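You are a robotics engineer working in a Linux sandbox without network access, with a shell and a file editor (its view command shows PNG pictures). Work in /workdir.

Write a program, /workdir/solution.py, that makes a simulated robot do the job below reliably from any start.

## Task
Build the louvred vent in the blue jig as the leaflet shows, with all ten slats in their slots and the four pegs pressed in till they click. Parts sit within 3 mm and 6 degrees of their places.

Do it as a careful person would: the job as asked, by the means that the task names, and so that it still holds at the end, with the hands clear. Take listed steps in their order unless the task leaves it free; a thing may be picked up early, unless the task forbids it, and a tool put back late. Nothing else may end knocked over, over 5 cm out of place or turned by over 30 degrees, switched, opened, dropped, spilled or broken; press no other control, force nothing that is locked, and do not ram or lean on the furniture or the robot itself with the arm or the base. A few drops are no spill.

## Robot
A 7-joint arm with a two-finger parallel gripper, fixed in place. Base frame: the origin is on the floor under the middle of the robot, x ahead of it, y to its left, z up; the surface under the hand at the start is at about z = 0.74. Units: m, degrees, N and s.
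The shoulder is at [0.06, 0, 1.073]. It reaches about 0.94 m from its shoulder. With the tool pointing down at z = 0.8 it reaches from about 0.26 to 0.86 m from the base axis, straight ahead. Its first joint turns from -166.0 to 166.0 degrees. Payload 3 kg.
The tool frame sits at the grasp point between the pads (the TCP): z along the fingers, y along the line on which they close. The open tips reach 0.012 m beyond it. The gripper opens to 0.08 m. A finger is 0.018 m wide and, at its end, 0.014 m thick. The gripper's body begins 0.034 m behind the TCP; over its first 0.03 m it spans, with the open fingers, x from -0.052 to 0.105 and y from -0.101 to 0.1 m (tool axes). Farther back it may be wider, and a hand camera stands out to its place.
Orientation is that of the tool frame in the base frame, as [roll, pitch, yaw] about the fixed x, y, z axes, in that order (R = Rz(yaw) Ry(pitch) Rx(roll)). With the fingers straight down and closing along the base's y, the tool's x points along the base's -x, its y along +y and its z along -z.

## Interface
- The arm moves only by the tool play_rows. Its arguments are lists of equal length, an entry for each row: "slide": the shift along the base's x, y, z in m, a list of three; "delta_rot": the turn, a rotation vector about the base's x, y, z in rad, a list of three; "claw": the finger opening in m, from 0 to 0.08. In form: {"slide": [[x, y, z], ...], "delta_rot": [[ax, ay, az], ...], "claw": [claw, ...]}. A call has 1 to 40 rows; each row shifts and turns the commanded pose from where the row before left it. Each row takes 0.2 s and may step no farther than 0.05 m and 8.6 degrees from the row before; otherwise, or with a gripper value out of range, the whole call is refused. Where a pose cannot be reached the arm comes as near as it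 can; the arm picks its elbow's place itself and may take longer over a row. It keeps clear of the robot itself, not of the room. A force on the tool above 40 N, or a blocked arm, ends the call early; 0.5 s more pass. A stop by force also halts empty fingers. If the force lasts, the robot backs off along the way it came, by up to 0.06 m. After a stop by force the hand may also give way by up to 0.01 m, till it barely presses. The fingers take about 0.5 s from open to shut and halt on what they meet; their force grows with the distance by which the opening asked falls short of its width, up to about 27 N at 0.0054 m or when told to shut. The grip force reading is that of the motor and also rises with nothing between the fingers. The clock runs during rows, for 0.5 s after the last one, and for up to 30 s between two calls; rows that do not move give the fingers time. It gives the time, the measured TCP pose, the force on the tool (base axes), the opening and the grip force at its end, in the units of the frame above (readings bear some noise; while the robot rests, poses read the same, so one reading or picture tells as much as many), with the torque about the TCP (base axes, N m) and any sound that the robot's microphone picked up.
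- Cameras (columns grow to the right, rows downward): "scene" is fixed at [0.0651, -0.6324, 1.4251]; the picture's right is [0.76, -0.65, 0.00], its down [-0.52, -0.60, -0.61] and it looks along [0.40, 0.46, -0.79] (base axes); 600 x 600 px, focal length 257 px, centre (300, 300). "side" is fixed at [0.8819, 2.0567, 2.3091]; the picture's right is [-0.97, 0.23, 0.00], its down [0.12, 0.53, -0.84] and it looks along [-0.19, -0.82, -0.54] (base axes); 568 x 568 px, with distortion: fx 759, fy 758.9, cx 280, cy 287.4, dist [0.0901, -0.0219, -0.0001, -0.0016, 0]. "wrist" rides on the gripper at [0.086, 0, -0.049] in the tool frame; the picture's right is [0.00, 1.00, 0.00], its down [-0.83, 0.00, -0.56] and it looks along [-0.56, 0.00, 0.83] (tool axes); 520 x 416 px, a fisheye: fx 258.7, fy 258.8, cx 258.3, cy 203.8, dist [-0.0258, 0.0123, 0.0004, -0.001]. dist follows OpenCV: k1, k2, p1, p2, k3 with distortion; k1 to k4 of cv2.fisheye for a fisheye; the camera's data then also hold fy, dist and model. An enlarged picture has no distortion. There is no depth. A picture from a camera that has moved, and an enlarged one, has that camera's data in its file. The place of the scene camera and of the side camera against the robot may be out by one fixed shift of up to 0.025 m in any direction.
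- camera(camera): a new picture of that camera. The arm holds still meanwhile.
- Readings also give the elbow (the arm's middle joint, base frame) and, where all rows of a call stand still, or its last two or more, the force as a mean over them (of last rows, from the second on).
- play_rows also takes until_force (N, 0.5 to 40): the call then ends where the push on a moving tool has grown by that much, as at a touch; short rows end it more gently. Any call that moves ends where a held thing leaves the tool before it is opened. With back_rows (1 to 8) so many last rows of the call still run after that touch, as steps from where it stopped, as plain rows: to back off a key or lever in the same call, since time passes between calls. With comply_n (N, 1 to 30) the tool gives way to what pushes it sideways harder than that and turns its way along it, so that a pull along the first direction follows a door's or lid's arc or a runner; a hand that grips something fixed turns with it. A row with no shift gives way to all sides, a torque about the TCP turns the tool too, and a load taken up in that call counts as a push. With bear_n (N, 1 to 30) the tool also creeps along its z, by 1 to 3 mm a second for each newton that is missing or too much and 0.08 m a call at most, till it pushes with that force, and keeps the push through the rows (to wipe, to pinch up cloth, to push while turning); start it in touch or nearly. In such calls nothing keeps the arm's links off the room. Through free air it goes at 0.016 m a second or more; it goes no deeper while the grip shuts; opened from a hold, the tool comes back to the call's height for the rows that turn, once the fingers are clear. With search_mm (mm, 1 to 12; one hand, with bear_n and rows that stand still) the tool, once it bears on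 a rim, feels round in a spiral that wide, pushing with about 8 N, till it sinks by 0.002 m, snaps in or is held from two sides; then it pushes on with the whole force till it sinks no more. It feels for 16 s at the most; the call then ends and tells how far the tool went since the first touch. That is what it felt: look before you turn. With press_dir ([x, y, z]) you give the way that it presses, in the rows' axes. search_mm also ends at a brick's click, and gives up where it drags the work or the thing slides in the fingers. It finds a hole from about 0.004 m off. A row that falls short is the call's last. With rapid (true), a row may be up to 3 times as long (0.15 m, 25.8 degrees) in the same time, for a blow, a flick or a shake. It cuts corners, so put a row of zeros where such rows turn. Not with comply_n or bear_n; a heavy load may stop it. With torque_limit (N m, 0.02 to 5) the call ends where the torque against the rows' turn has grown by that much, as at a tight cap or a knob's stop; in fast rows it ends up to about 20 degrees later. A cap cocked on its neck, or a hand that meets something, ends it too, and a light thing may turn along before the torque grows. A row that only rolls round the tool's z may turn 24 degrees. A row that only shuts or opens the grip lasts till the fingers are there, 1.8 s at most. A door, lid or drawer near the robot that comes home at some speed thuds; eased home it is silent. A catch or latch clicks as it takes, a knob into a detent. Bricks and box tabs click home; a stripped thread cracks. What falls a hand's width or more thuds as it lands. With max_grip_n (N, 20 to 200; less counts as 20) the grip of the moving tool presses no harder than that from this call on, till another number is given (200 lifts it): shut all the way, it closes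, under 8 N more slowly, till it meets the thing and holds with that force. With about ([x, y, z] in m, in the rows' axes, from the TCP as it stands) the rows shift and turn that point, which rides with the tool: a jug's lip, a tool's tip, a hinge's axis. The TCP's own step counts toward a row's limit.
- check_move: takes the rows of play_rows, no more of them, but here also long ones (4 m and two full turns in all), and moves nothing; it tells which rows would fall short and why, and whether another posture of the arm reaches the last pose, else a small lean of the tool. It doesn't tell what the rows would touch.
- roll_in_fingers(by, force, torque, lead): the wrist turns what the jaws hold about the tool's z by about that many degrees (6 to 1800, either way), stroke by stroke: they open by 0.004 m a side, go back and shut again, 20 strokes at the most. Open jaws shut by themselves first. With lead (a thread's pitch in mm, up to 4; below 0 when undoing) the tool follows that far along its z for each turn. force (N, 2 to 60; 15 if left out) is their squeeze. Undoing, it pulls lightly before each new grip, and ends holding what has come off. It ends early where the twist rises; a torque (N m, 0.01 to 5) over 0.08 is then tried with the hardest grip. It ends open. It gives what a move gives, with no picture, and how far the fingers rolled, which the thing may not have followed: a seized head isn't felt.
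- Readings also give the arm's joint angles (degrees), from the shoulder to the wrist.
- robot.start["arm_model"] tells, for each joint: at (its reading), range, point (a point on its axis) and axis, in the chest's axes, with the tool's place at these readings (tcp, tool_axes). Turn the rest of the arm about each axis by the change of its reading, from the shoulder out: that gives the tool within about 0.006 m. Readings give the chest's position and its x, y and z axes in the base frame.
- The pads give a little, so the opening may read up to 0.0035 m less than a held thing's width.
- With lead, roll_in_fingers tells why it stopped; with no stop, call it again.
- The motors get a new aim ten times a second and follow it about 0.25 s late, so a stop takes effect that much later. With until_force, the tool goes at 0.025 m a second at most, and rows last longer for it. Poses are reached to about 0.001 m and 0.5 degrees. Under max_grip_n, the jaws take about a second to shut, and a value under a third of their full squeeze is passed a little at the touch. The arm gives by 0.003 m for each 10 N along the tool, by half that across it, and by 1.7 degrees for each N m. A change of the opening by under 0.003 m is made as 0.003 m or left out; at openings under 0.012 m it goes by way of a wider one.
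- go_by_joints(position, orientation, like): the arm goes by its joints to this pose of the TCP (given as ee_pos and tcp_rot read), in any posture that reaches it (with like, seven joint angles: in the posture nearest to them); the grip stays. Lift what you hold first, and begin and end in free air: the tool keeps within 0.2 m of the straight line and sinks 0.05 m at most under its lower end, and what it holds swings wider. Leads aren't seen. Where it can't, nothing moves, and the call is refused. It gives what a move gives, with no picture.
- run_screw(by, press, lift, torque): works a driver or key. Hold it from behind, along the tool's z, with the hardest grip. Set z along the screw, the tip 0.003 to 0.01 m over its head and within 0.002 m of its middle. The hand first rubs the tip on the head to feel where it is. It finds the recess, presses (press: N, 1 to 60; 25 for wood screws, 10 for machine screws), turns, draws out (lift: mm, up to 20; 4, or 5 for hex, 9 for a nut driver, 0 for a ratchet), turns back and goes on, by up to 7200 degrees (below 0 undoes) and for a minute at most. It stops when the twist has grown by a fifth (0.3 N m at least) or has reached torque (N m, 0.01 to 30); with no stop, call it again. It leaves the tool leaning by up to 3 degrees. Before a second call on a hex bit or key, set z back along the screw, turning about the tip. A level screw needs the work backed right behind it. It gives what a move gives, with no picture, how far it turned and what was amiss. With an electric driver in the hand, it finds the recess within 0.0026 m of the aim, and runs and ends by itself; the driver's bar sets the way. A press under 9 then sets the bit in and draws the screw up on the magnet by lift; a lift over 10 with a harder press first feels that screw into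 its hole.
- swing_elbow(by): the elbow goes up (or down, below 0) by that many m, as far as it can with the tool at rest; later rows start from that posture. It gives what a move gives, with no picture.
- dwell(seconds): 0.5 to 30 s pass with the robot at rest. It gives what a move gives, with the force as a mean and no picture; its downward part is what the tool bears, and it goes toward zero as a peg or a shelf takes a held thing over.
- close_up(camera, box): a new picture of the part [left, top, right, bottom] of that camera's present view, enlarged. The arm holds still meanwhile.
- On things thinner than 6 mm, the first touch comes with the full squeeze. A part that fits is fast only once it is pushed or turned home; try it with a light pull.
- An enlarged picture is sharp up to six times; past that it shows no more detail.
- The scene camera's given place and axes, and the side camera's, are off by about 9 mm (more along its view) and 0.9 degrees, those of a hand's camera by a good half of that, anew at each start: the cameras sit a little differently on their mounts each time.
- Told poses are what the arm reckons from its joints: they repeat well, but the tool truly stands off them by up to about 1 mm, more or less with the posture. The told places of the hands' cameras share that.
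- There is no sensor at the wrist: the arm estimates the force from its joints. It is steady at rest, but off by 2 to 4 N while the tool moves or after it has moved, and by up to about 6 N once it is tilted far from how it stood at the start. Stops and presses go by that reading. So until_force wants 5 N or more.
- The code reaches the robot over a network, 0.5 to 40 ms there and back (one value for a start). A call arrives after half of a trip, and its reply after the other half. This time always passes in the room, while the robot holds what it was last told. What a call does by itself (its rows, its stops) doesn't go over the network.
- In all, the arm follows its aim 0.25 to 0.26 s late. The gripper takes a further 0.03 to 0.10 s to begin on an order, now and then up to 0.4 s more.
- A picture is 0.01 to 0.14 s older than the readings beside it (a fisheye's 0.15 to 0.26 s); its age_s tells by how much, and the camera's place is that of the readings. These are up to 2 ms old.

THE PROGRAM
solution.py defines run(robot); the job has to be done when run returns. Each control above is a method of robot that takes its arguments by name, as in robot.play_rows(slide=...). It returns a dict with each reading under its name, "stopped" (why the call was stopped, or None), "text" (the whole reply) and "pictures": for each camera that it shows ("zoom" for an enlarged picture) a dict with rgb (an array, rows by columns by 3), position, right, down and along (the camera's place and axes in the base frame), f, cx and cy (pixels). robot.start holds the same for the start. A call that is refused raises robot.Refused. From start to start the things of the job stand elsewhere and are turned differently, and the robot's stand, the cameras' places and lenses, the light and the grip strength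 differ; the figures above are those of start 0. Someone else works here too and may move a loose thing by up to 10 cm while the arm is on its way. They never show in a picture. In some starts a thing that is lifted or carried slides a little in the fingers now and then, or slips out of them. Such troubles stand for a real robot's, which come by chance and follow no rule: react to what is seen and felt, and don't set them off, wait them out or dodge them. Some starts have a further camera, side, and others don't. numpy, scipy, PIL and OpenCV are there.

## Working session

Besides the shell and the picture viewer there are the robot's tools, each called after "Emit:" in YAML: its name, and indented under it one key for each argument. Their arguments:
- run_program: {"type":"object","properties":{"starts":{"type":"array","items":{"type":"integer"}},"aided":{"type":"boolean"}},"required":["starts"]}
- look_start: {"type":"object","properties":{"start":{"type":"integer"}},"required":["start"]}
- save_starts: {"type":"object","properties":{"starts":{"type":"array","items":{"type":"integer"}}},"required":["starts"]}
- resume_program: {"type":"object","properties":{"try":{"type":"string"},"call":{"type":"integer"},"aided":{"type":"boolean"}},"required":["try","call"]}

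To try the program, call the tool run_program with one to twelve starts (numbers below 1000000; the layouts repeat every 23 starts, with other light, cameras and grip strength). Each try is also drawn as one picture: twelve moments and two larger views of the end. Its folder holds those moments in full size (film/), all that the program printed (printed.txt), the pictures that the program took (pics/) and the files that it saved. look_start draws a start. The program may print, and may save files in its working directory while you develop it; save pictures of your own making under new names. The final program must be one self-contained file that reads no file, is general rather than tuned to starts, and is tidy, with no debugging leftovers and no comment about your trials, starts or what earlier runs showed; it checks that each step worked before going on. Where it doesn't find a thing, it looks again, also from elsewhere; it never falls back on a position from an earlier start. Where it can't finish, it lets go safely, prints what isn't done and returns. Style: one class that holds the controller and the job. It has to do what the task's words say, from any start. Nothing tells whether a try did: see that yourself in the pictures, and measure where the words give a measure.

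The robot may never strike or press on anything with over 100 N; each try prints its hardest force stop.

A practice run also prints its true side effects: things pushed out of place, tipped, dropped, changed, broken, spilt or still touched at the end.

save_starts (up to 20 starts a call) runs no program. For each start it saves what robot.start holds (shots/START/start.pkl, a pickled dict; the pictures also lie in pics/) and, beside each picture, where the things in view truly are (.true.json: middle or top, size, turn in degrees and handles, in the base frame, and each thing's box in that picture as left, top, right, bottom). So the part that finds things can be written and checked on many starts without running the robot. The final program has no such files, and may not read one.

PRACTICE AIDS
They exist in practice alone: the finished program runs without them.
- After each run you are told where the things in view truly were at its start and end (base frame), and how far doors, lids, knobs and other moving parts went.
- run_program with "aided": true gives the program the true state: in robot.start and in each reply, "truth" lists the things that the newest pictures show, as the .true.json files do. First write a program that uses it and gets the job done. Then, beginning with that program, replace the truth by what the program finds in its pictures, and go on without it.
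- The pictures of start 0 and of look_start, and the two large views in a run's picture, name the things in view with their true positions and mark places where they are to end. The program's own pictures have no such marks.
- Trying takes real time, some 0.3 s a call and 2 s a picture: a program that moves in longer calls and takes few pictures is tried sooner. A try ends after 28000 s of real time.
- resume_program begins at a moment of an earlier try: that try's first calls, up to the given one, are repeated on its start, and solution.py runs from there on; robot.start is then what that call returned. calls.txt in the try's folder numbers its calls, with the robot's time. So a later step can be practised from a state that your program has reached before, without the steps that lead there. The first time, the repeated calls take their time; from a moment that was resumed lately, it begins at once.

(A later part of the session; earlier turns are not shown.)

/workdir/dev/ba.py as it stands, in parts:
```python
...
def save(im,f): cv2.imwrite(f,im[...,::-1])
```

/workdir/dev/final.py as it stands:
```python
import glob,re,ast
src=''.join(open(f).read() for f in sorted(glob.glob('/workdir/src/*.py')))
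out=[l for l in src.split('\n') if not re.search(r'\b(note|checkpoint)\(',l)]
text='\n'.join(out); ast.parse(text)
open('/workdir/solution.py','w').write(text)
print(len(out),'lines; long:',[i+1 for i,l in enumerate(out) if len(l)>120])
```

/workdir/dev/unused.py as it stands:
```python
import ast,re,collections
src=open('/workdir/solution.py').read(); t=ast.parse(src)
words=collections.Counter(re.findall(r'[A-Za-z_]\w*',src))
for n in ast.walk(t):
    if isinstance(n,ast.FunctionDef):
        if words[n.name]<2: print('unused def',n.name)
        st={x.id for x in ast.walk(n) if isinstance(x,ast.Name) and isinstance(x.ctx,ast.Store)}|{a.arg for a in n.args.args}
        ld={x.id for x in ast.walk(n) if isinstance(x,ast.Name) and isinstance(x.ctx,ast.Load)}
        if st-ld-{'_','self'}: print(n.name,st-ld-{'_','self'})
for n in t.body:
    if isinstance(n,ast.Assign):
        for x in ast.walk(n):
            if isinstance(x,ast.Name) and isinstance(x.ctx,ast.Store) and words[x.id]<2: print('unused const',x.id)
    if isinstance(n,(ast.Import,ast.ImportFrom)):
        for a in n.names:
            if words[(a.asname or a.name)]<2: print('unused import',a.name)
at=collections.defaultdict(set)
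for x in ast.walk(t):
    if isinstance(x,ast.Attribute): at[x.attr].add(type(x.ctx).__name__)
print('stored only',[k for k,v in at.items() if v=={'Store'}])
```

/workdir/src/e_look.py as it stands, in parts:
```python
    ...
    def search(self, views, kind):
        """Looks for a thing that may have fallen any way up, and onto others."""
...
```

Emit:
run_program:
  starts: [116,125,126,128,129]
  aided: true

```text
start 116: the program ran to its end; ended at 2005 s after 1202 calls; force stops 0; side effects: none; picture: runs/058_start116/film.png
truly, at the start (base frame, m): near louvre stile middle [0.277, 0.577, 0.76], turned -135.0 degrees; dovetailed rail middle [0.282, 0.837, 0.76], turned 42.0 degrees; cover strip middle [0.345, 0.259, 0.746], turned -44.0 degrees; louvre slat middle [0.021, 0.558, 0.77], turned -94.0 degrees; louvre slat middle [0.042, 0.583, 0.77], turned -94.0 degrees; louvre slat middle [0.064, 0.608, 0.77], turned -93.0 degrees; louvre slat middle [0.085, 0.633, 0.77], turned -94.0 degrees; louvre slat middle [0.106, 0.658, 0.77], turned -94.0 degrees; far louvre stile middle [0.796, 0.362, 0.76], turned -42.0 degrees; dovetailed rail middle [0.812, 0.124, 0.76], turned 44.0 degrees; cover strip middle [0.634, 0.437, 0.746], turned 134.0 degrees; louvre slat middle [0.624, -0.026, 0.77], turned -135.0 degrees; louvre slat middle [0.646, -0.001, 0.77], turned -135.0 degrees; louvre slat middle [0.667, 0.024, 0.77], turned -135.0 degrees; louvre slat middle [0.689, 0.049, 0.77], turned -135.0 degrees; louvre slat middle [0.711, 0.074, 0.77], turned -135.0 degrees
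truly, at the end (base frame, m): near louvre stile middle [0.406, 0.322, 0.769], turned -45.0 degrees; dovetailed rail middle [0.344, 0.497, 0.769], turned 135.0 degrees; cover strip middle [0.406, 0.322, 0.795], turned -45.0 degrees; louvre slat middle [0.551, 0.289, 0.769], turned 135.0 degrees; louvre slat middle [0.531, 0.309, 0.769], turned 135.0 degrees; louvre slat middle [0.412, 0.428, 0.769], turned 135.0 degrees; louvre slat middle [0.393, 0.447, 0.769], turned 135.0 degrees; louvre slat middle [0.373, 0.467, 0.769], turned 135.0 degrees; far louvre stile middle [0.519, 0.435, 0.769], turned -45.0 degrees; dovetailed rail middle [0.581, 0.26, 0.769], turned 135.0 degrees; cover strip middle [0.519, 0.435, 0.795], turned 135.0 degrees; louvre slat middle [0.511, 0.329, 0.769], turned 135.0 degrees; louvre slat middle [0.492, 0.349, 0.769], turned 135.0 degrees; louvre slat middle [0.472, 0.368, 0.769], turned 135.0 degrees; louvre slat middle [0.452, 0.388, 0.769], turned 135.0 degrees; louvre slat middle [0.432, 0.408, 0.769], turned 135.0 degrees
Setback: the peg slipped out of the fingers.
Setback: the peg slipped out of the fingers.
Setback: the peg did not go into its place.
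Setback: the peg did not go into its place.
Setback: the strip does not lie in its place.
The vent is built.

start 125: the program ran to its end; ended at 1558 s after 910 calls; force stops 0; side effects: none; picture: runs/058_start125/film.png
truly, at the start (base frame, m): near louvre stile middle [0.553, 0.18, 0.76], turned -179.0 degrees; dovetailed rail middle [0.551, 0.363, 0.76], turned 0.0 degrees; cover strip middle [0.358, -0.06, 0.746], turned -89.0 degrees; louvre slat middle [0.323, 0.318, 0.77], turned 178.0 degrees; louvre slat middle [0.356, 0.32, 0.77], turned 178.0 degrees; louvre slat middle [0.389, 0.322, 0.77], turned 180.0 degrees; louvre slat middle [0.422, 0.323, 0.77], turned 177.0 degrees; louvre slat middle [0.455, 0.325, 0.77], turned 178.0 degrees; far louvre stile middle [0.503, -0.31, 0.76], turned 4.0 degrees; dovetailed rail middle [0.729, -0.566, 0.76], turned 160.0 degrees; cover strip middle [0.65, -0.057, 0.746], turned -85.0 degrees; louvre slat middle [0.331, -0.441, 0.77], turned -180.0 degrees; louvre slat middle [0.364, -0.441, 0.77], turned -180.0 degrees; louvre slat middle [0.397, -0.44, 0.77], turned -180.0 degrees; louvre slat middle [0.43, -0.44, 0.77], turned -180.0 degrees; louvre slat middle [0.463, -0.439, 0.77], turned -180.0 degrees
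truly, at the end (base frame, m): near louvre stile middle [0.415, -0.06, 0.769], turned -90.0 degrees; dovetailed rail middle [0.495, 0.108, 0.769], turned 90.0 degrees; cover strip middle [0.575, -0.06, 0.795], turned 90.0 degrees; louvre slat middle [0.495, -0.186, 0.769], turned 90.0 degrees; louvre slat middle [0.495, -0.018, 0.769], turned 90.0 degrees; louvre slat middle [0.495, 0.01, 0.769], turned 90.0 degrees; louvre slat middle [0.495, 0.038, 0.769], turned 90.0 degrees; louvre slat middle [0.494, 0.066, 0.769], turned 90.0 degrees; far louvre stile middle [0.575, -0.06, 0.769], turned -90.0 degrees; dovetailed rail middle [0.495, -0.228, 0.769], turned 90.0 degrees; cover strip middle [0.415, -0.061, 0.795], turned -90.0 degrees; louvre slat middle [0.494, -0.158, 0.769], turned 90.0 degrees; louvre slat middle [0.496, -0.13, 0.769], turned 90.0 degrees; louvre slat middle [0.495, -0.102, 0.769], turned 90.0 degrees; louvre slat middle [0.494, -0.074, 0.769], turned 90.0 degrees; louvre slat middle [0.494, -0.046, 0.769], turned 90.0 degrees
Setback: the strip slipped out of the fingers.
The vent is built.

start 126: the program ran to its end; ended at 1378 s after 784 calls; force stops 1, the hardest at 40 N; side effects: none; picture: runs/058_start126/film.png
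truly, at the start (base frame, m): near louvre stile middle [0.285, 0.489, 0.76], turned -136.0 degrees; dovetailed rail middle [0.164, 0.642, 0.76], turned 50.0 degrees; cover strip middle [0.341, 0.201, 0.746], turned -46.0 degrees; louvre slat middle [0.04, 0.473, 0.77], turned -98.0 degrees; louvre slat middle [0.06, 0.499, 0.77], turned -98.0 degrees; louvre slat middle [0.079, 0.526, 0.77], turned -96.0 degrees; louvre slat middle [0.099, 0.552, 0.77], turned -98.0 degrees; louvre slat middle [0.118, 0.579, 0.77], turned -98.0 degrees; far louvre stile middle [0.665, 0.109, 0.76], turned 46.0 degrees; dovetailed rail middle [0.791, 0.017, 0.76], turned 54.0 degrees; cover strip middle [0.59, 0.458, 0.746], turned -60.0 degrees; louvre slat middle [0.613, -0.104, 0.77], turned -132.0 degrees; louvre slat middle [0.638, -0.083, 0.77], turned -132.0 degrees; louvre slat middle [0.664, -0.062, 0.77], turned -132.0 degrees; louvre slat middle [0.689, -0.041, 0.77], turned -132.0 degrees; louvre slat middle [0.715, -0.02, 0.77], turned -132.0 degrees
truly, at the end (base frame, m): near louvre stile middle [0.406, 0.251, 0.769], turned -45.0 degrees; dovetailed rail middle [0.344, 0.427, 0.769], turned 135.0 degrees; cover strip middle [0.407, 0.251, 0.795], turned -45.0 degrees; louvre slat middle [0.552, 0.22, 0.769], turned 135.0 degrees; louvre slat middle [0.432, 0.337, 0.769], turned 135.0 degrees; louvre slat middle [0.413, 0.357, 0.769], turned 135.0 degrees; louvre slat middle [0.393, 0.377, 0.769], turned 135.0 degrees; louvre slat middle [0.373, 0.397, 0.769], turned 135.0 degrees; far louvre stile middle [0.52, 0.365, 0.769], turned -45.0 degrees; dovetailed rail middle [0.582, 0.19, 0.769], turned 135.0 degrees; cover strip middle [0.519, 0.365, 0.795],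 turned -45.0 degrees; louvre slat middle [0.532, 0.238, 0.769], turned 135.0 degrees; louvre slat middle [0.512, 0.259, 0.769], turned 135.0 degrees; louvre slat middle [0.492, 0.278, 0.769], turned 135.0 degrees; louvre slat middle [0.472, 0.298, 0.769], turned 135.0 degrees; louvre slat middle [0.453, 0.318, 0.769], turned 135.0 degrees
The vent is built.

start 128: the program ran to its end; ended at 1356 s after 770 calls; force stops 0; side effects: none; picture: runs/058_start128/film.png
truly, at the start (base frame, m): near louvre stile middle [0.508, 0.044, 0.76], turned 180.0 degrees; dovetailed rail middle [0.543, 0.179, 0.76], turned -7.0 degrees; cover strip middle [0.329, -0.216, 0.746], turned -86.0 degrees; louvre slat middle [0.341, 0.251, 0.77], turned 0.0 degrees; louvre slat middle [0.373, 0.242, 0.77], turned 0.0 degrees; louvre slat middle [0.405, 0.233, 0.77], turned 0.0 degrees; louvre slat middle [0.436, 0.224, 0.77], turned 0.0 degrees; louvre slat middle [0.468, 0.214, 0.77], turned 0.0 degrees; far louvre stile middle [0.701, -0.46, 0.76], turned 2.0 degrees; dovetailed rail middle [0.552, -0.654, 0.76], turned 3.0 degrees; cover strip middle [0.673, -0.199, 0.746], turned -92.0 degrees; louvre slat middle [0.349, -0.629, 0.77], turned 0.0 degrees; louvre slat middle [0.379, -0.642, 0.77], turned 0.0 degrees; louvre slat middle [0.41, -0.654, 0.77], turned 0.0 degrees; louvre slat middle [0.44, -0.667, 0.77], turned 0.0 degrees; louvre slat middle [0.471, -0.679, 0.77], turned 0.0 degrees
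truly, at the end (base frame, m): near louvre stile middle [0.415, -0.21, 0.769], turned -90.0 degrees; dovetailed rail middle [0.495, -0.042, 0.769], turned -90.0 degrees; cover strip middle [0.416, -0.211, 0.795], turned -90.0 degrees; louvre slat middle [0.495, -0.336, 0.769], turned 90.0 degrees; louvre slat middle [0.495, -0.168, 0.769], turned 90.0 degrees; louvre slat middle [0.495, -0.14, 0.769], turned 90.0 degrees; louvre slat middle [0.496, -0.112, 0.769], turned 90.0 degrees; louvre slat middle [0.495, -0.084, 0.769], turned 90.0 degrees; far louvre stile middle [0.575, -0.21, 0.769], turned -90.0 degrees; dovetailed rail middle [0.496, -0.378, 0.769], turned -90.0 degrees; cover strip middle [0.576, -0.21, 0.795], turned 90.0 degrees; louvre slat middle [0.495, -0.196, 0.769], turned 90.0 degrees; louvre slat middle [0.495, -0.224, 0.769], turned 90.0 degrees; louvre slat middle [0.495, -0.252, 0.769], turned 90.0 degrees; louvre slat middle [0.495, -0.28, 0.769], turned 90.0 degrees; louvre slat middle [0.495, -0.308, 0.769], turned 90.0 degrees
The vent is built.

start 129: the program ran to its end; ended at 1466 s after 819 calls; force stops 0; side effects: none; picture: runs/058_start129/film.png
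truly, at the start (base frame, m): near louvre stile middle [0.52, 0.212, 0.76], turned 180.0 degrees; dovetailed rail middle [0.536, 0.388, 0.76], turned 8.0 degrees; cover strip middle [0.33, -0.02, 0.746], turned -91.0 degrees; louvre slat middle [0.308, 0.359, 0.77], turned 178.0 degrees; louvre slat middle [0.341, 0.357, 0.77], turned 178.0 degrees; louvre slat middle [0.374, 0.354, 0.77], turned 180.0 degrees; louvre slat middle [0.407, 0.352, 0.77], turned 178.0 degrees; louvre slat middle [0.439, 0.35, 0.77], turned 178.0 degrees; far louvre stile middle [0.505, -0.326, 0.76], turned 1.0 degrees; dovetailed rail middle [0.551, -0.497, 0.76], turned -3.0 degrees; cover strip middle [0.666, -0.083, 0.746], turned -88.0 degrees; louvre slat middle [0.314, -0.477, 0.77], turned -175.0 degrees; louvre slat middle [0.347, -0.474, 0.77], turned -175.0 degrees; louvre slat middle [0.38, -0.471, 0.77], turned -175.0 degrees; louvre slat middle [0.413, -0.468, 0.77], turned -175.0 degrees; louvre slat middle [0.445, -0.465, 0.77], turned -175.0 degrees
truly, at the end (base frame, m): near louvre stile middle [0.415, -0.06, 0.769], turned -90.0 degrees; dovetailed rail middle [0.496, 0.108, 0.769], turned -90.0 degrees; cover strip middle [0.415, -0.06, 0.795], turned -90.0 degrees; louvre slat middle [0.495, -0.185, 0.769], turned 90.0 degrees; louvre slat middle [0.495, -0.017, 0.769], turned 90.0 degrees; louvre slat middle [0.496, 0.011, 0.769], turned 90.0 degrees; louvre slat middle [0.495, 0.039, 0.769], turned 90.0 degrees; louvre slat middle [0.495, 0.067, 0.769], turned 90.0 degrees; far louvre stile middle [0.575, -0.06, 0.769], turned -90.0 degrees; dovetailed rail middle [0.495, -0.228, 0.769], turned -90.0 degrees; cover strip middle [0.576, -0.06, 0.795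], turned -90.0 degrees; louvre slat middle [0.495, -0.157, 0.769], turned 90.0 degrees; louvre slat middle [0.495, -0.129, 0.769], turned 90.0 degrees; louvre slat middle [0.495, -0.101, 0.769], turned 90.0 degrees; louvre slat middle [0.494, -0.073, 0.769], turned 90.0 degrees; louvre slat middle [0.495, -0.045, 0.769], turned 90.0 degrees
The vent is built.
```

```bash
cd /workdir && grep -i rss runs/058_start116/notes.txt | tail -3; grep -n -i "did not\|does not" runs/058_start116/notes.txt | head; python3 dev/final.py; python3 dev/unused.py; rm -f notes.txt; wc solution.py
```

```text
[1125] rss 172
[1161] rss 172
[1200] rss 172
324:[800] SETBACK the peg did not go into its place
371:[948] SETBACK the peg did not go into its place
377:[981] SETBACK the strip does not lie in its place
1959 lines; long: []
unused def run
unused def __init__
stored only []
  1958  12788 104460 solution.py
```

```bash
cd /workdir && sed -n 285,400p runs/058_start116/notes.txt | grep -v rss | cut -c1-170
```

```text
[698]   grip 14.8 (0.3 -0.25 -0.26 -0.08 0.1 -0.04) [-0.6, -1.2, -0.6]
[702]    drift (40 43 32 93 -22 102 -174) (66 37 -0 93 -7 99 -187)
[703]   in hand 173 (0 -0 0) 0.73 0.73
[708]       > stopped in row 6: force
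[708]   down (0 0) 21.24 (21.24 21.24) [-0.6, 0.0, 1.3] [0.47, -0.02, -0.38]
[714]       > stopped in row 5: force
[714]   down (1.6 0) 21.24 (21.24 21.24) [-1.8, -0.2, 0.7] [0.23, -0.24, -0.25]
[720]       > stopped in row 4: force
[720]   down (0.8 1.39) 21.24 (21.24 21.24) [-1.0, -1.0, 0.5] [0.48, -0.15, -0.3]
[726]       > stopped in row 4: force
[726]   down (-0.8 1.39) 21.04 (21.04 21.04) [-0.3, 0.1, 0.9] [0.59, -0.09, -0.38]
[732]       > stopped in row 4: force
[732]   down (-1.6 0) 21.14 (21.14 21.14) [0.1, 0.1, 0.9] [0.41, -0.09, -0.43]
[738]       > stopped in row 5: force
[738]   down (-0.8 -1.39) 21.34 (21.36 21.36) [-0.4, 0.2, 0.7] [0.33, -0.1, -0.46]
[744]       > stopped in row 5: force
[744]   down (0.8 -1.39) 21.04 (21 21) [-1.2, 0.4, 1.0] [0.37, -0.14, -0.19]
[750]       > stopped in row 4: force
[750]   down (3.2 0) 21.04 (21.04 21.04) [-1.0, -0.2, 0.7] [0.47, 0.06, -0.37]
[756]       > stopped in row 4: force
[756]   down (2.59 1.88) 21.14 (21.2 21.2) [-0.6, -0.2, -0.4] [0.33, -0.02, -0.26]
[759]       > stopped in row 4: force
[759]   down (0.99 3.04) 21.24 (21.2 21.2) [-0.9, -0.7, 0.0] [0.25, -0.17, -0.48]
[765]       > stopped in row 4: force
[765]   down (-0.99 3.04) 21.14 (21.14 21.14) [0.2, -1.2, 0.7] [0.49, 0.01, -0.42]
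[770]       > stopped in row 4: force
[770]   down (-2.59 1.88) 21.14 (21.14 21.14) [-0.6, -1.4, 1.5] [0.44, -0.19, -0.53]
[776]       > stopped in row 4: force
[776]   down (-3.2 0) 21.14 (21.15 21.15) [-0.7, -1.3, 2.5] [0.64, -0.08, -0.26]
[779]       > stopped in row 4: force
[779]   down (-2.59 -1.88) 20.94 (20.94 20.94) [-0.2, -1.9, 1.6] [0.69, -0.12, -0.35]
[785]       > stopped in row 4: force
[785]   down (-0.99 -3.04) 20.94 (20.9 20.9) [-1.2, -1.5, 2.0] [0.51, -0.04, -0.34]
[791]       > stopped in row 5: force
[791]   down (0.99 -3.04) 21.04 (21.1 21.1) [-1.3, -1.5, 2.7] [0.68, -0.05, -0.42]
[796]       > stopped in row 4: force
[796]   down (2.59 -1.88) 21.14 (21.11 21.11) [-0.7, -1.6, 1.6] [0.42, -0.12, -0.35]
[799]       > stopped in row 4: force
[799]   down (0 0) 21.04 (21.04 21.04) [-0.8, -1.1, 1.4] [0.44, -0.04, -0.12]
[800] SETBACK the peg did not go into its place
[801] CHECKPOINT setback 801 t 1341.0
[804]   in hand 174 (0.4 -0.4 0) 0.93 0.92
[809]   down (0 0) 0.1 (0.11 0.11) [-1.4, 0.6, 2.7] [-0.17, -0.17, 0.01]
[835]   placed 185 0.68 (-0.04 -0.09 0.02 0 0 -0.08) (0.06 0.38 0.03)
[835] hole (-0.76 -0.21 -12.27)
[838] pick peg 186 share 0.78 0.78 (0.03 0.34 0.26 -0.04 -0 0) 30 (-7.1 0 9.19 0 -50 0)
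[846]   grip 14.8 (-0.24 -0.12 0.09 0.28 0 0.03) [-0.6, 0.6, 0.4]
[850]    drift (36 44 37 92 -24 104 -173) (66 37 -0 94 -7 99 -187)
[851]   in hand 188 (0 0.4 0) 0.79 0.77
[856]       > stopped in row 5: force
[856]   down (0 0) 21.65 (21.64 21.64) [-1.1, -1.1, 1.0] [0.32, -0.03, -0.21]
[862]       > stopped in row 5: force
[862]   down (1.6 0) 21.75 (21.8 21.8) [-0.3, -0.7, 1.1] [0.41, -0.19, -0.26]
[868]       > stopped in row 4: force
[868]   down (0.8 1.39) 21.85 (21.83 21.83) [-1.0, -1.6, 2.1] [0.6, -0.1, -0.24]
[874]       > stopped in row 4: force
[874]   down (-0.8 1.39) 21.85 (21.82 21.82) [-2.0, -1.1, 1.8] [0.5, -0.24, -0.26]
[880]       > stopped in row 5: force
[880]   down (-1.6 0) 21.85 (21.82 21.82) [-1.7, -1.3, 2.4] [0.64, -0.22, -0.17]
[883]       > stopped in row 4: force
[883]   down (-0.8 -1.39) 21.85 (21.91 21.91) [-1.9, -0.8, 1.2] [0.48, -0.21, -0.2]
[889]       > stopped in row 4: force
[889]   down (0.8 -1.39) 21.95 (21.93 21.93) [-1.7, 0.1, 2.4] [0.51, -0.26, -0.13]
[893]       > stopped in row 5: force
[893]   down (3.2 0) 21.75 (21.73 21.73) [-1.7, 0.3, 1.8] [0.28, -0.18, -0.13]
[899]       > stopped in row 4: force
[899]   down (2.59 1.88) 21.75 (21.73 21.73) [-0.7, 0.6, 2.0] [0.61, -0.13, -0.13]
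[905]       > stopped in row 4: force
[905]   down (0.99 3.04) 21.85 (21.87 21.87) [-0.1, 0.6, 1.8] [0.42, 0.0, -0.32]
[911]       > stopped in row 4: force
[911]   down (-0.99 3.04) 21.85 (21.82 21.82) [-0.8, -0.7, 1.9] [0.48, -0.17, -0.26]
[917]       > stopped in row 4: force
[917]   down (-2.59 1.88) 21.65 (21.67 21.67) [-0.3, -1.3, 1.9] [0.67, -0.07, -0.27]
[923]       > stopped in row 4: force
[923]   down (-3.2 0) 21.74 (21.76 21.76) [-0.6, -0.5, 1.9] [0.69, -0.21, -0.38]
[929]       > stopped in row 5: force
[929]   down (-2.59 -1.88) 21.75 (21.74 21.74) [-0.4, -1.0, 0.4] [0.37, 0.09, -0.28]
[935]       > stopped in row 4: force
[935]   down (-0.99 -3.04) 21.55 (21.57 21.57) [-0.8, -1.5, 1.5] [0.55, -0.28, -0.23]
[941]       > stopped in row 4: force
[941]   down (0.99 -3.04) 21.55 (21.53 21.53) [-0.7, -1.5, 2.3] [0.56, -0.2, -0.37]
[944]       > stopped in row 4: force
[944]   down (2.59 -1.88) 21.65 (21.63 21.63) [0.6, -1.8, 1.7] [0.59, 0.06, -0.37]
[947]       > stopped in row 4: force
[947]   down (0 0) 21.45 (21.45 21.45) [0.0, -1.2, 2.1] [0.51, -0.12, -0.35]
[948] SETBACK the peg did not go into its place
[949] CHECKPOINT setback 949 t 1534.2
[952]   in hand 189 (0 -0 0) 1.0 1.0
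[955]   down (0 0) 0.2 (0.22 0.22) [0.1, -0.6, 3.6] [-0.06, 0.09, -0.01]
[981]   placed 200 0.61 (-0.17 0.08 0.03 0 -0 -0) (0.17 0.08 0.03)
[981] SETBACK the strip does not lie in its place
[982] CHECKPOINT setback 982 t 1600.2
[1006]    drift (8 -27 32 143 16 61 -13) (43 -23 0 144 -0 59 -0)
[1007] posture 0 (8.5 -27 32 143.2 15.9 61 -13.4) (42.86 -22.75 0 143.53 -0 59.23 -0.04)
[1010] inspect strip 211 0.92 (0.23 -75.2 40.36 -0.3 0.03 -1.92) 0 from (0.04 -79.57 40.25 0.01 -0 0.04)
[1012]    measure rail 214 0.98 (167.77 -0.39 -89.87)
[1014]    measure rail 215 1.0 (-168.3 -0.49 -89.87)
[1019] pick strip 217 share 1.0 1.0 (0.01 0.06 0 0 0 -0.05) 46 (0 0 15 0 0 180)
[1028]   grip 29.3 (0.64 0.71 -0.3 -0.1 0.06 0.12) [-0.7, -0.1, 0.9]
[1033]   in hand 219 (0 -0 0) 0.8 0.8
[1033]   true strip (0.29 0.49 1) 0 (12)
[1038]   down (0 0) 0.37 (0.37 0.37) [-2.1, -0.5, 2.0] [-0.07, -0.32, -0.24]
[1043]   placed 220 1.0 (-0.22 0.72 0.1 0 -0 0.06) (0.24 0.95 0.11)
[1043] hole (-0.25 -0.5 -12.14)
[1046] pick peg 221 share 0.77 0.77 (-0.08 0.31 -0.82 -0.19 -0 0.02) 30 (-7.1 0 9.19 0 -50 0)
[1055]   grip 14.8 (-0.12 0.11 0.42 0.12 -0 -0.18) [-1.6, -0.1, 1.1]
[1059]    drift (38 43 35 92 -23 103 -174) (66 37 -0 94 -7 99 -187)
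[1060]   in hand 223 (0 -0 0) 0.69 0.69
[1064]       > stopped in row 14: force
[1064]   down (0 0) 1.35 (1.35 1.35) [-1.5, -1.2, -1.1] [0.65, -0.11, -0.2]
[1068]    drift (36 11 26 138 -9 33 -66) (63 10 0 138 0 32 -72)
[1072]       > stopped in row 19: force
[1080]       > heard: snap
```

```bash
cd /workdir && grep -n "def " src/f_job.py && sed -n '/def press_peg/,/def recover/p' src/f_job.py
```

```text
4:    def deliveries(self, ways, targets, obstacles):
10:    def best_plan(self, thing, plans, obstacles, least_room=0.0):
15:    def usable(self, thing, ways, obstacles):
20:    def lie_clear(self, thing, poses, clearance):
32:    def free_places(self, thing, clearance):
48:    def plan_move(self, thing, plans, later):
69:    def slides_freely(self, thing, grasp, place, obstacles):
77:    def reach_down(self, goal, way_up):
91:    def last_look(self, thing, grasp, out):
110:    def pick(self, thing, grasp):
134:    def lift(self):
141:    def check_grip(self, moves):
152:    def sight(self, view):
162:    def lower(self, target, way, tolerance, offsets=((0, 0),), force=9, sighted=False):
164:        def tool_at(share, offset=(0, 0)):
190:    def insert(self, *arguments, **options):
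194:    def let_go(self, opening, away):
201:    def push(self, start, end):
213:    def drag(self, start, end):
222:    def relocate(self, thing, plan):
242:    def move_aside(self, thing, plans, later):
253:    def shoves(self, peg):
268:    def shove(self, peg):
285:    def plan_roll(self, thing):
310:    def roll_over(self, thing):
326:    def review(self, thing):
335:    def rerack(self, slat):
365:    def set_right(self):
373:    def make_room(self):
381:    def fetch(self, kind, targets):
400:    def built(self, word):
403:    def in_hole(self, thing):
406:    def spanning(self, points, height):
411:    def across_stiles(self, x, height):
414:    def hole_in(self, kind, x, y):
420:    def miss_of(self, thing, target):
431:    def lay(self, kind, place, drop):
445:    def lay_stile(self, kind, side):
449:    def lay_rail(self, side):
452:    def lay_strip(self, side):
458:    def check_strip(self, side):
469:    def measure(self, thing, view):
476:    def slot(self, number):
480:    def slat_stands_out(self, slat, number):
495:    def poke(self, thing, point, way, heading):
503:    def nudge_slat(self, slat, number, outs):
513:    def fit_slat(self, number):
527:    def press_peg(self, peg, hole):
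549:    def fit_peg(self, x, y):
568:    def prepare(self):
580:    def put_back(self):
586:    def recover(self, failures):
593:    def attempt(self, step, *arguments):
604:    def steps(self):
612:    def withdraw(self):
618:    def build(self):
636:def run(robot):
    def press_peg(self, peg, hole):
        """Presses slowly on the peg's head till it clicks. The hand keeps over the hole, and rocks a peg that binds."""
        tools = [hole @ shift(z=SHAPES["peg"].high[2] + FINGER_TIP) @ turn("z", 30 * k) @ DOWN for k in range(12)]
        _, room, gap = self.assess(tools, hand_boxes(0), self.obstacles(peg))
        home = tools[np.minimum(room, gap).argmax()]
        above = shift(z=50) @ home
        self.opening = 0.0
        self.go(above)
        self.settle(above)
        idle, asides = self.reading["force"][2], list(1.2 * TRIES)
        self.glide(home, pace=2, until_force=6)
        for _ in range(70):
            force = self.reading["force"][2] - idle
            asides = asides[int(force > 27):]
            if not asides or (self.snapped and force > 18):
                break
            drift = (self.tool - home)[:2, 3] - asides[0]
            self.follow([shift(*-0.8 * drift.clip(-2, 2), np.clip((force - 32) / 5, -3, 1)) @ self.aim], pace=1)
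        note("  pressed", self.snapped, self.tool[:3, 3] - home[:3, 3], force, len(asides))
        peg.pose = shift(z=max(0, self.tool[2, 3] - home[2, 3])) @ hole
        self.follow([above], pace=8)

    def fit_peg(self, x, y):
        self.check_strip(y)
        corner = x * RAIL_X, y * STILE_Y
        lower, upper = self.hole_in("rail", *corner), self.hole_in("strip", *corner)
        hole = posed(self.jig[:3, :3], (*(0.6 * lower + 0.4 * upper)[:2], self.jig[2, 3] + STRIP_TOP))
        note("hole", lower - upper)
        peg = next((peg for peg in self.loose("peg") if self.in_hole(peg) and apart(peg.pose, hole)[0] < 45), None)
        if not peg:
            peg, plan = self.fetch("peg", [hole @ shift(z=23) @ turn("z", angle) for angle in range(0, 360, 15)])
            self.snapped = False
            self.insert(plan.target, -26 * UP, 7.0, 1.6 * TRIES, 7)
            self.let_go(plan.grasp.opening, UP)
        self.press_peg(peg, shift(*(lower - hole[:3, 3])[:2]) @ hole)
        if not self.snapped:
            raise InterruptedError("the peg did not click")
        peg.built, peg.fallen, self.snapped = True, False, False

    # ------------------------------------------------------------ the job

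    def prepare(self):
        self.find_jig()
        views = self.survey_views()
        self.find_leaflet(views)
        self.calibrate()
        for view in views:
            view.pose = view.tool @ self.mount
        self.fixtures = [box(self.jig, corners.min(0), corners.max(0)) for corners in SHAPES["jig"].solids]
        self.fixtures.append(box(self.jig, -PLATE, PLATE))
        self.find_leaflet(views)
        self.take_stock(views)

    def put_back(self):
        self.rise(max(0, self.bench + 110 - self.aim[2, 3]))
        if self.held:
            self.lower(self.held.home, -16 * UP, 4.0, TRIES)
            self.let_go(self.held.grasp.opening, UP)

    def recover(self, failures):
```

```bash
cd /workdir && sed -n 400,475p src/f_job.py; sed -n 586,640p src/f_job.py; sed -n 235,284p runs/058_start116/notes.txt | grep -v rss | cut -c1-170
```

```text
    def built(self, word):
        return [thing for thing in self.things if thing.built and word in thing.kind]

    def in_hole(self, thing):
        return thing.kind == "peg" and thing.pose[2, 2] > 0.9 and abs((inverse(self.jig) @ thing.pose)[1, 3]) > 65

    def spanning(self, points, height):
        """The level pose midway between two points, with its x along the jig's x or y."""
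        first, second = sorted(carry(inverse(self.jig), points), key=np.sum)
        return self.jig @ shift(*(first + second)[:2] / 2, height) @ turn("z", bearing(second - first))

    def across_stiles(self, x, height):
        return self.spanning([carry(stile.pose, (x, 0, 20)) for stile in self.built("stile")], height)

    def hole_in(self, kind, x, y):
        """The mouth of the hole in a rail or strip at this corner of the frame."""
        reach, top = (STILE_Y if kind == "rail" else RAIL_X), SHAPES[kind].high[2]
        holes = [carry(thing.pose, (end, 0, top)) for thing in self.built(kind) for end in (reach, -reach)]
        return min(holes, key=lambda hole: np.linalg.norm(hole - carry(self.jig, (x, y, 0))))

    def miss_of(self, thing, target):
        """Looks how far the ends of a part that was laid lie off their places."""
        shape, thing.pose = SHAPES[thing.kind], target
        view = self.see_from_above(thing)
        thing.pose, share = fit_pose([view], shape, target, (5, 5, 0.3, 0.1, 0.1, 3), (8, 4, 2, 1), self.covers(thing))
        miss = np.abs(carry(inverse(target) @ thing.pose, [shape.low, shape.high]) - [shape.low, shape.high]).max(0)
        note("  placed", view.n, share, pp(inverse(target) @ thing.pose), miss)
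        if share < 0.65:
            self.lose(thing, "does not lie in its place")
        return miss[:2].max()

    def lay(self, kind, place, drop):
        """Lays a stile, rail or strip straight down into its place, and again if it lies a little off."""
        thing, plan = self.fetch(kind, [place] if "stile" in kind else [place, place @ turn("z", 180)])
        for tries in range(4):
            if tries:
                self.pick(thing, plan.grasp)
                self.lift()
            self.insert(plan.target, -drop * UP, drop / 3.3, 1.2 * TRIES, 12, sighted=kind == "rail")
            self.let_go(plan.grasp.opening, UP)
            if self.miss_of(thing, plan.target) < LAID_WITHIN + 0.3 * tries:
                thing.built, thing.fallen = True, False
                return
        self.lose(thing, "does not stay in its place")

    def lay_stile(self, kind, side):
        self.tell_stiles_apart()
        self.lay(kind, self.jig @ shift(0, side * (STILE_Y + 0.3)), 22)

    def lay_rail(self, side):
        self.lay("rail", self.across_stiles(side * RAIL_X, 0), 46)

    def lay_strip(self, side):
        for rail in self.built("rail"):
            self.measure(rail, self.see_from_above(rail))
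        holes = [self.hole_in("rail", end * RAIL_X, side * STILE_Y) for end in (-1, 1)]
        self.lay("strip", self.spanning(holes, FRAME_TOP), 8)

    def check_strip(self, side):
        """Lays a strip again that has been knocked out of its place before a peg held it."""
        things = [thing for thing in self.things if side * (inverse(self.jig) @ thing.pose)[1, 3] > 0]
        if any(map(self.in_hole, things)):
            return
        for strip in [thing for thing in things if thing.kind == "strip" and thing.built]:
            if self.miss_of(strip, strip.pose) < LAID_WITHIN:
                return
            strip.built = False
        self.lay_strip(side)

    def measure(self, thing, view):
        """Follows the small shifts of a part that is built in."""
        pose, share = fit_pose([view], SHAPES[thing.kind], thing.pose, (1, 1, 0, 0, 0, 0.1), (2, 1), self.covers(thing))
        note("   measure", thing.kind, view.n, share, pp(inverse(self.jig) @ pose)[[0, 1, 5]])
        if share > 0.45:
            thing.pose = pose

    def recover(self, failures):
        """Puts back what the hand still holds, looks at the whole bench again, and tidies it."""
        self.put_back()
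        self.opening = 80.0
        self.look_again(20 * (failures - 1) * (-1) ** failures)
        self.set_right()

    def attempt(self, step, *arguments):
        for failures in range(7):
            try:
                if failures:
                    self.recover(failures)
                return step(*arguments)
            except InterruptedError as setback:
                print(f"Setback: {setback}.")
                note("SETBACK", setback); checkpoint(self, "setback")
        raise RuntimeError("a step failed again and again")

    def steps(self):
        return [("far stile", self.lay_stile, "far stile", 1), ("near stile", self.lay_stile, "near stile", -1),
                ("left rail", self.lay_rail, -1), ("right rail", self.lay_rail, 1),
                *((f"slat {number + 1}", self.fit_slat, number) for number in range(10)),
                ("near cover strip", self.lay_strip, -1), ("far cover strip", self.lay_strip, 1),
                *((f"peg {number + 1}", self.fit_peg, *corner)
                  for number, corner in enumerate(product((-1, 1), (-1, 1))))]

    def withdraw(self):
        """Leaves the hand empty and well above the bench."""
        with suppress(InterruptedError):
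            self.put_back()
        self.rise(max(0, self.bench + 220 - self.aim[2, 3]))

    def build(self):
        steps = self.steps()
        try:
            if not self.things:
                self.prepare()
                note(len(self.things)); checkpoint(self, "prepared")
            for _, step, *arguments in steps[self.done:]:
                if step not in (self.fit_slat, self.fit_peg):
                    self.attempt(self.make_room)
                self.attempt(step, *arguments)
                self.done += 1
                checkpoint(self, steps[self.done - 1][0])
            print("The vent is built.")
        except (RuntimeError, self.robot.Refused) as reason:
            print(f"Stopped, because {reason}. Not done: {', '.join(step[0] for step in steps[self.done:])}.")
        self.withdraw()


def run(robot):
    VentBuilder(robot).build()
[563] posture 0 (63.6 26.3 29.7 124.4 -22.8 34.7 -29.8) (94.11 22.68 0.01 124.98 0.04 32.32 -45.39)
[566]   in hand 137 (0 -0 0) 0.67 0.67
[566]   true slat (0.87 0.68 0.83) 120 (35)
[566]   sight near stile 0.75 (0.22 0.19)
[566]   sight slat 0.89 (-0.22 -0)
[570]   in hand 138 (-0.1 -1 1) 0.51 0.51
[570]   down (0 0) 0.12 (0.04 0.19) [-0.7, 1.3, 3.0] [-0.05, -0.01, -0.2]
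[574]    drift (54 44 -28 82 12 84 -21) (33 40 -0 82 -5 82 -11)
[575]   placed 139 0.97 (-0.23 -0 -0.78 -0 -0.07 -0.05)
[575]    measure far stile 139 0.94 (-0.84 80.34 0.05)
[575]    measure near stile 139 0.75 (-0.43 -80.48 0.01)
[576] CHECKPOINT slat 10 576 t 1020.6
[576] posture 0 (53.5 43.8 -28.2 81.6 12.2 83.5 -20.9) (32.8 40.08 -0.06 82.08 -5.21 82.36 -10.58)
[579]    measure rail 140 0.94 (167.84 -0.62 -89.87)
[581]    measure rail 141 0.93 (-168.31 -0.6 -89.87)
[585] pick strip 143 share 0.9 1.0 (-0.04 -0.2 -0 0 -0 -0.01) 46 (0 0 17.5 0 0 180)
[592]   grip 29.1 (-0.15 0.13 -0.07 -0.3 0.13 -0.14) [-1.1, 0.6, 1.2]
[597]   in hand 145 (-1.2 -0 0) 0.81 0.81
[597]   true strip (0.07 0.3 0.03) 1 (13)
[600]   down (0 0) 0.8 (0.8 0.8) [-1.9, -0.6, 4.0] [0.34, -0.09, -0.07]
[605]   placed 146 0.66 (0.42 0.94 0.11 0 -0 0.12) (0.45 1.35 0.12)
[606] CHECKPOINT near cover strip 606 t 1063.8
[608]    measure rail 147 0.96 (167.84 -0.34 -89.88)
[610]    measure rail 148 0.92 (-168.35 -0.45 -89.86)
[614] pick strip 150 share 1.0 1.0 (-0.09 -0.28 0 0 -0 0.07) 46 (0 0 17.5 0 0 0)
[620]   grip 29.1 (0.4 -0.14 -0.4 -0.3 -0.07 -0.12) [-1.6, -0.3, 0.1]
[625]   in hand 152 (0 -0 0) 0.81 0.81
[625]   true strip (1.02 0.35 0.8) 0 (14)
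[630]   down (0 0) 0.16 (0.16 0.16) [-1.5, -0.7, 3.9] [0.26, 0.1, 0.01]
[635]   placed 153 1.0 (-0.61 0.6 0.13 -0 0 -0.13) (0.64 1.04 0.13)
[636] CHECKPOINT far cover strip 636 t 1106.7
[638]   placed 154 0.66 (0.01 0 0.04 0 -0 0) (0.01 0.02 0.04)
[638] hole (-0.69 0.07 -12.19)
[641] pick peg 155 share 0.84 0.84 (0.08 0.57 0.79 -0.04 -0 0) 30 (-7.1 0 9.19 0 -50 0)
[650]   grip 14.8 (-0.82 -0.11 0.07 0.07 -0.1 -0.11) [-1.0, 0.1, 1.0]
[653]       > stopped in row 4: the held thing left the tool; the commanded pose is now the measured one
[653] SETBACK the peg slipped out of the fingers
[654] CHECKPOINT setback 654 t 1134.0
[677]    drift (60 51 32 79 -29 58 -94) (83 46 0 81 0 53 -109)
[678] posture 0 (60 51.1 31.5 79.4 -28.9 57.6 -94.3) (83 45.9 0 80.63 0.01 53.48 -109.14)
[682]    drift (107 52 -36 80 33 58 92) (87 46 -8 81 7 54 106)
[683] inspect peg 167 0.89 (-444.66 25.72 -1.49 24.11 80.53 -10.54) 0 from (-446.84 27.21 -0.85 14.65 83.08 -16.27)
[683] posture 0 (107.4 52.3 -35.9 79.8 33.2 58.4 92.4) (87.06 45.99 -7.51 80.91 6.72 53.54 105.69)
[686]   placed 170 0.67 (-0.12 0.11 0.06 0 -0 0) (0.12 0.12 0.07)
[686] hole (-0.67 -0.08 -12.24)
[689] pick peg 171 share 0.8 0.8 (0.05 0.67 0.51 -0 -0 0) 30 (-7.1 0 9.19 0 -50 0)
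```

```bash
cd /workdir && cat runs/05[0-8]_start*/notes.txt 2>/dev/null | grep -B1 "\] hole" | grep placed | awk '{print $4}' | sort -n | uniq -c | head -30
```

```text
      1 0.66
      1 0.67
      1 0.68
      1 0.95
      2 0.96
      6 0.97
      4 0.98
     21 0.99
     85 1.0
```

```bash
cd /workdir && python3 - <<'E'
import glob,re,collections
d=collections.defaultdict(list)
for f in sorted(glob.glob('runs/0[45]*_start*/notes.txt')):
    if f<'runs/047':continue
    kind=None
    L=open(f).read().splitlines()
    for i,l in enumerate(L):
        m=re.search(r'\] pick ([a-z ]+?) \d',l)
        if m:kind=m.group(1)
        m=re.search(r'placed (\d+) ([\d.]+) \(.*?\) \((.*?)\)',l)
        if m: d[kind if kind!='peg' else 'strip2'].append((float(m.group(2)),f[5:-10],m.group(1),m.group(3)))
for k,v in d.items():
    v.sort();print(k,len(v))
    for x in v[:9]:print('   ',x)
E
ls runs/058_start116/pics | sed -n 140,150p; sed -n '/^def fit_pose/,/^def /p' src/c_vision.py
```

```text
far stile 51
    (0.93, '054_start86', '66', '0.52 0.41 0.45')
    (0.96, '047_start64', '36', '0.21 0.52 0.63')
    (0.96, '055_start88', '58', '0.42 0.85 0.54')
    (0.97, '050_start69', '51', '0.43 0.55 0.45')
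    (0.97, '050_start80', '40', '0.18 0.11 0.31')
    (0.97, '055_start84', '54', '0.6 0.33 0.45')
    (0.97, '055_start95', '50', '0.24 0.23 0.67')
    (0.97, '058_start129', '59', '0.35 0.46 0.35')
    (0.98, '047_start58', '69', '0.41 0.72 0.3')
near stile 52
    (0.98, '050_start72', '57', '0.07 0.92 0.53')
    (0.98, '054_start81', '60', '0.24 0.07 0.35')
    (0.98, '055_start88', '65', '0.43 1.04 0.21')
    (0.99, '047_start57', '68', '0.4 0.32 0.54')
    (0.99, '047_start58', '76', '0.05 0.57 0.23')
    (0.99, '047_start59', '51', '0.45 0.74 0.53')
    (0.99, '047_start61', '58', '0.52 0.71 0.27')
    (0.99, '047_start62', '50', '0.29 0.46 0.27')
    (0.99, '047_start63', '52', '0.48 0.21 0.49')
rail 101
    (0.58, '056_start101', '58', '3.58 2.35 0.88')
    (0.79, '055_start88', '75', '0.19 0.63 1.31')
    (0.84, '056_start107', '60', '0.65 0.24 0.84')
    (0.85, '047_start57', '73', '0.53 0.09 1.08')
    (0.85, '054_start81', '65', '1.12 0.48 1.71')
    (0.85, '054_start86', '86', '0.48 0.34 0.71')
    (0.85, '055_start88', '70', '0.14 0.29 0.49')
    (0.86, '047_start64', '48', '0.33 0.34 0.45')
    (0.86, '055_start95', '62', '0.44 0.42 0.54')
strip 182
    (0.66, '058_start116', '146', '0.45 1.35 0.12')
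    (0.66, '058_start116', '154', '0.01 0.02 0.04')
    (0.95, '047_start64', '134', '1.83 0.94 2.8')
    (0.95, '050_start72', '156', '0.64 1.31 1.48')
    (0.95, '054_start85', '169', '0.72 1.28 1.17')
    (0.96, '050_start72', '161', '0.96 1.07 3.25')
    (0.96, '050_start75', '210', '0.65 1.31 0.61')
    (0.96, '054_start85', '144', '1.75 0.3 2.52')
    (0.96, '054_start85', '149', '0.82 1.68 3.5')
strip2 85
    (0.61, '058_start116', '200', '0.17 0.08 0.03')
    (0.67, '058_start116', '170', '0.12 0.12 0.07')
    (0.68, '058_start116', '185', '0.06 0.38 0.03')
    (0.95, '055_start84', '155', '0.23 0.29 0.44')
    (0.96, '047_start61', '153', '0.15 0.27 0.29')
    (0.96, '050_start72', '166', '1.18 0.07 1.85')
    (0.96, '054_start85', '193', '0.87 0.21 1.31')
    (0.97, '053_start72', '20', '1.44 0.39 2.06')
    (0.97, '054_start85', '174', '0.29 0.22 0.43')
None 3
    (1.0, '051_start69', '0', '0.02 0.04 0.07')
    (1.0, '052_start74', '0', '0.02 0.05 0.05')
    (1.0, '053_start72', '0', '0.02 0.04 0.07')
1094_zoom.png
1104_zoom.json
1104_zoom.png
1107_zoom.json
1107_zoom.png
1117_zoom.json
1117_zoom.png
111_zoom.json
111_zoom.png
1121_zoom.json
1121_zoom.png
def fit_pose(views, shape, pose, slack, reaches, covers=(), pivot=None):
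    """Moves the pose till the model's edges lie on the pictures'.

    `slack` tells how far the pose is expected to be off along and about the axes of `pivot`, else its own.
    Returns the pose and the share of the model's edges that the pictures bear out.
    """
    stiffness = 1 / np.maximum(np.r_[slack[:3], np.radians(slack[3:])], 1e-7) ** 2
    nudges = np.diag([1e-2] * 3 + [1e-4] * 3)
    pivot = pose if pivot is None else pivot
    offset, change, matches = inverse(pivot) @ pose, np.zeros(6), []
    for reach in reaches:
        kinds = (True, False) if reach <= 2.5 and len(shape.creases) else (True,)
        matches = [match_edges(view, shape, pivot @ twist(change) @ offset, kind, reach, covers)
                   for view in views for kind in kinds]
        matches = [match for match in matches if match]
        if not matches:
            return pose, 0.0
        weight, span = (np.concatenate([getattr(m, key) for m in matches]) for key in ("weight", "span"))
        for tolerance in (0.8, 0.4, 0.25, 0.25):
            errors = [np.concatenate([misses(m, pivot @ twist(change + nudge) @ offset) for m in matches])
                      for nudge in (0, *nudges)]
            slopes = (np.array(errors[1:]) - errors[0]) / nudges.diagonal()[:, None]
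            trust = slopes * weight / (1 + (errors[0] / (tolerance * span)) ** 2) ** 2 / span
            change -= np.linalg.solve(trust @ slopes.T + np.diag(stiffness), trust @ errors[0] + stiffness * change)
    pose = pivot @ twist(change) @ offset
    agree = np.concatenate([borne_out(match, pose) for match in matches])
    return pose, agree.mean() * min(1.0, len(agree) / 30)


def fit_resting(views, shape, pose, reach, covers=()):
```

```bash
cd /workdir && ls runs/058_start116/pics | grep -E "^(60[0-9]|63[5-9])_.*png"; python3 - <<'E'
from PIL import Image
import glob
fs=sorted(glob.glob('/workdir/runs/058_start116/pics/60[3-5]_*.png'))
print(fs)
Image.open(fs[-1]).save('/tmp/a.png')
E
sed -n '/^def fit_resting/,/^def /p' src/c_vision.py; sed -n '/def lose/,/def /p' src/*.py; sed -n '/def set_right/,/def fetch/p' src/f_job.py
```

```text
602_zoom.png
605_zoom.png
607_zoom.png
636_zoom.png
['/workdir/runs/058_start116/pics/605_zoom.png']
def fit_resting(views, shape, pose, reach, covers=()):
    """Like fit_pose, for a thing that can only have slid and turned on a level surface."""
    if shape is SHAPES["slat"] and pose[2, 2] > 0.99:  # it stands in a rack, which hides its lower edge
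        covers = [*covers, (SHAPES["rack"], pose @ inverse(resting("slat")))]
    reaches = [r for r in (16, 8, 4, 2, 1) if r <= reach]
    return fit_pose(views, shape, pose, (reach, reach, 0, 0, 0, reach), reaches, covers, shift(*pose[:3, 3]))


def fit_lengthwise(views, shape, pose, covers=()):
    def lose(self, thing, why):
        """Gives up what was known of the thing, but for where it would be had it fallen straight down."""
        self.forget(thing)
        poses = np.array([shift(z=-depth) @ thing.pose for depth in range(0, 600, 3)])
        gap = gaps(carry_boxes(poses, [bounds(thing.kind, np.eye(4))]), self.obstacles())
        self.lost.append(new_thing(thing.kind, poses[np.argmax(gap < 1)]))
        raise InterruptedError(f"the {thing.kind} {why}")

    def tell_stiles_apart(self):
    def set_right(self):
        """Brings the parts that have fallen over the right way up, as far as there is room to."""
        for thing in [thing for thing in self.things if thing.fallen and thing.kind != "block"]:
            for _ in range(5):
                if not (thing.fallen and self.rerack(thing) if thing.kind == "slat"
                        else quarter_of(thing.kind, thing.pose) and self.roll_over(thing)):
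                    break

    def make_room(self):
        """Pegs and strips that the frame or their neighbours would hem in are moved while that is possible."""
        for thing in self.loose("peg") + self.loose("strip"):
            later = self.obstacles(thing, STRIP_TOP if thing.kind == "peg" else FRAME_TOP)
            plans = [Item(grasp=way, cost=way.cost) for way in grasps(thing.kind)]
            if np.isinf(self.rate([(thing.pose, plan.grasp) for plan in plans], later, 3.0)).all():
                self.move_aside(thing, plans, later)

    def fetch(self, kind, targets):
```

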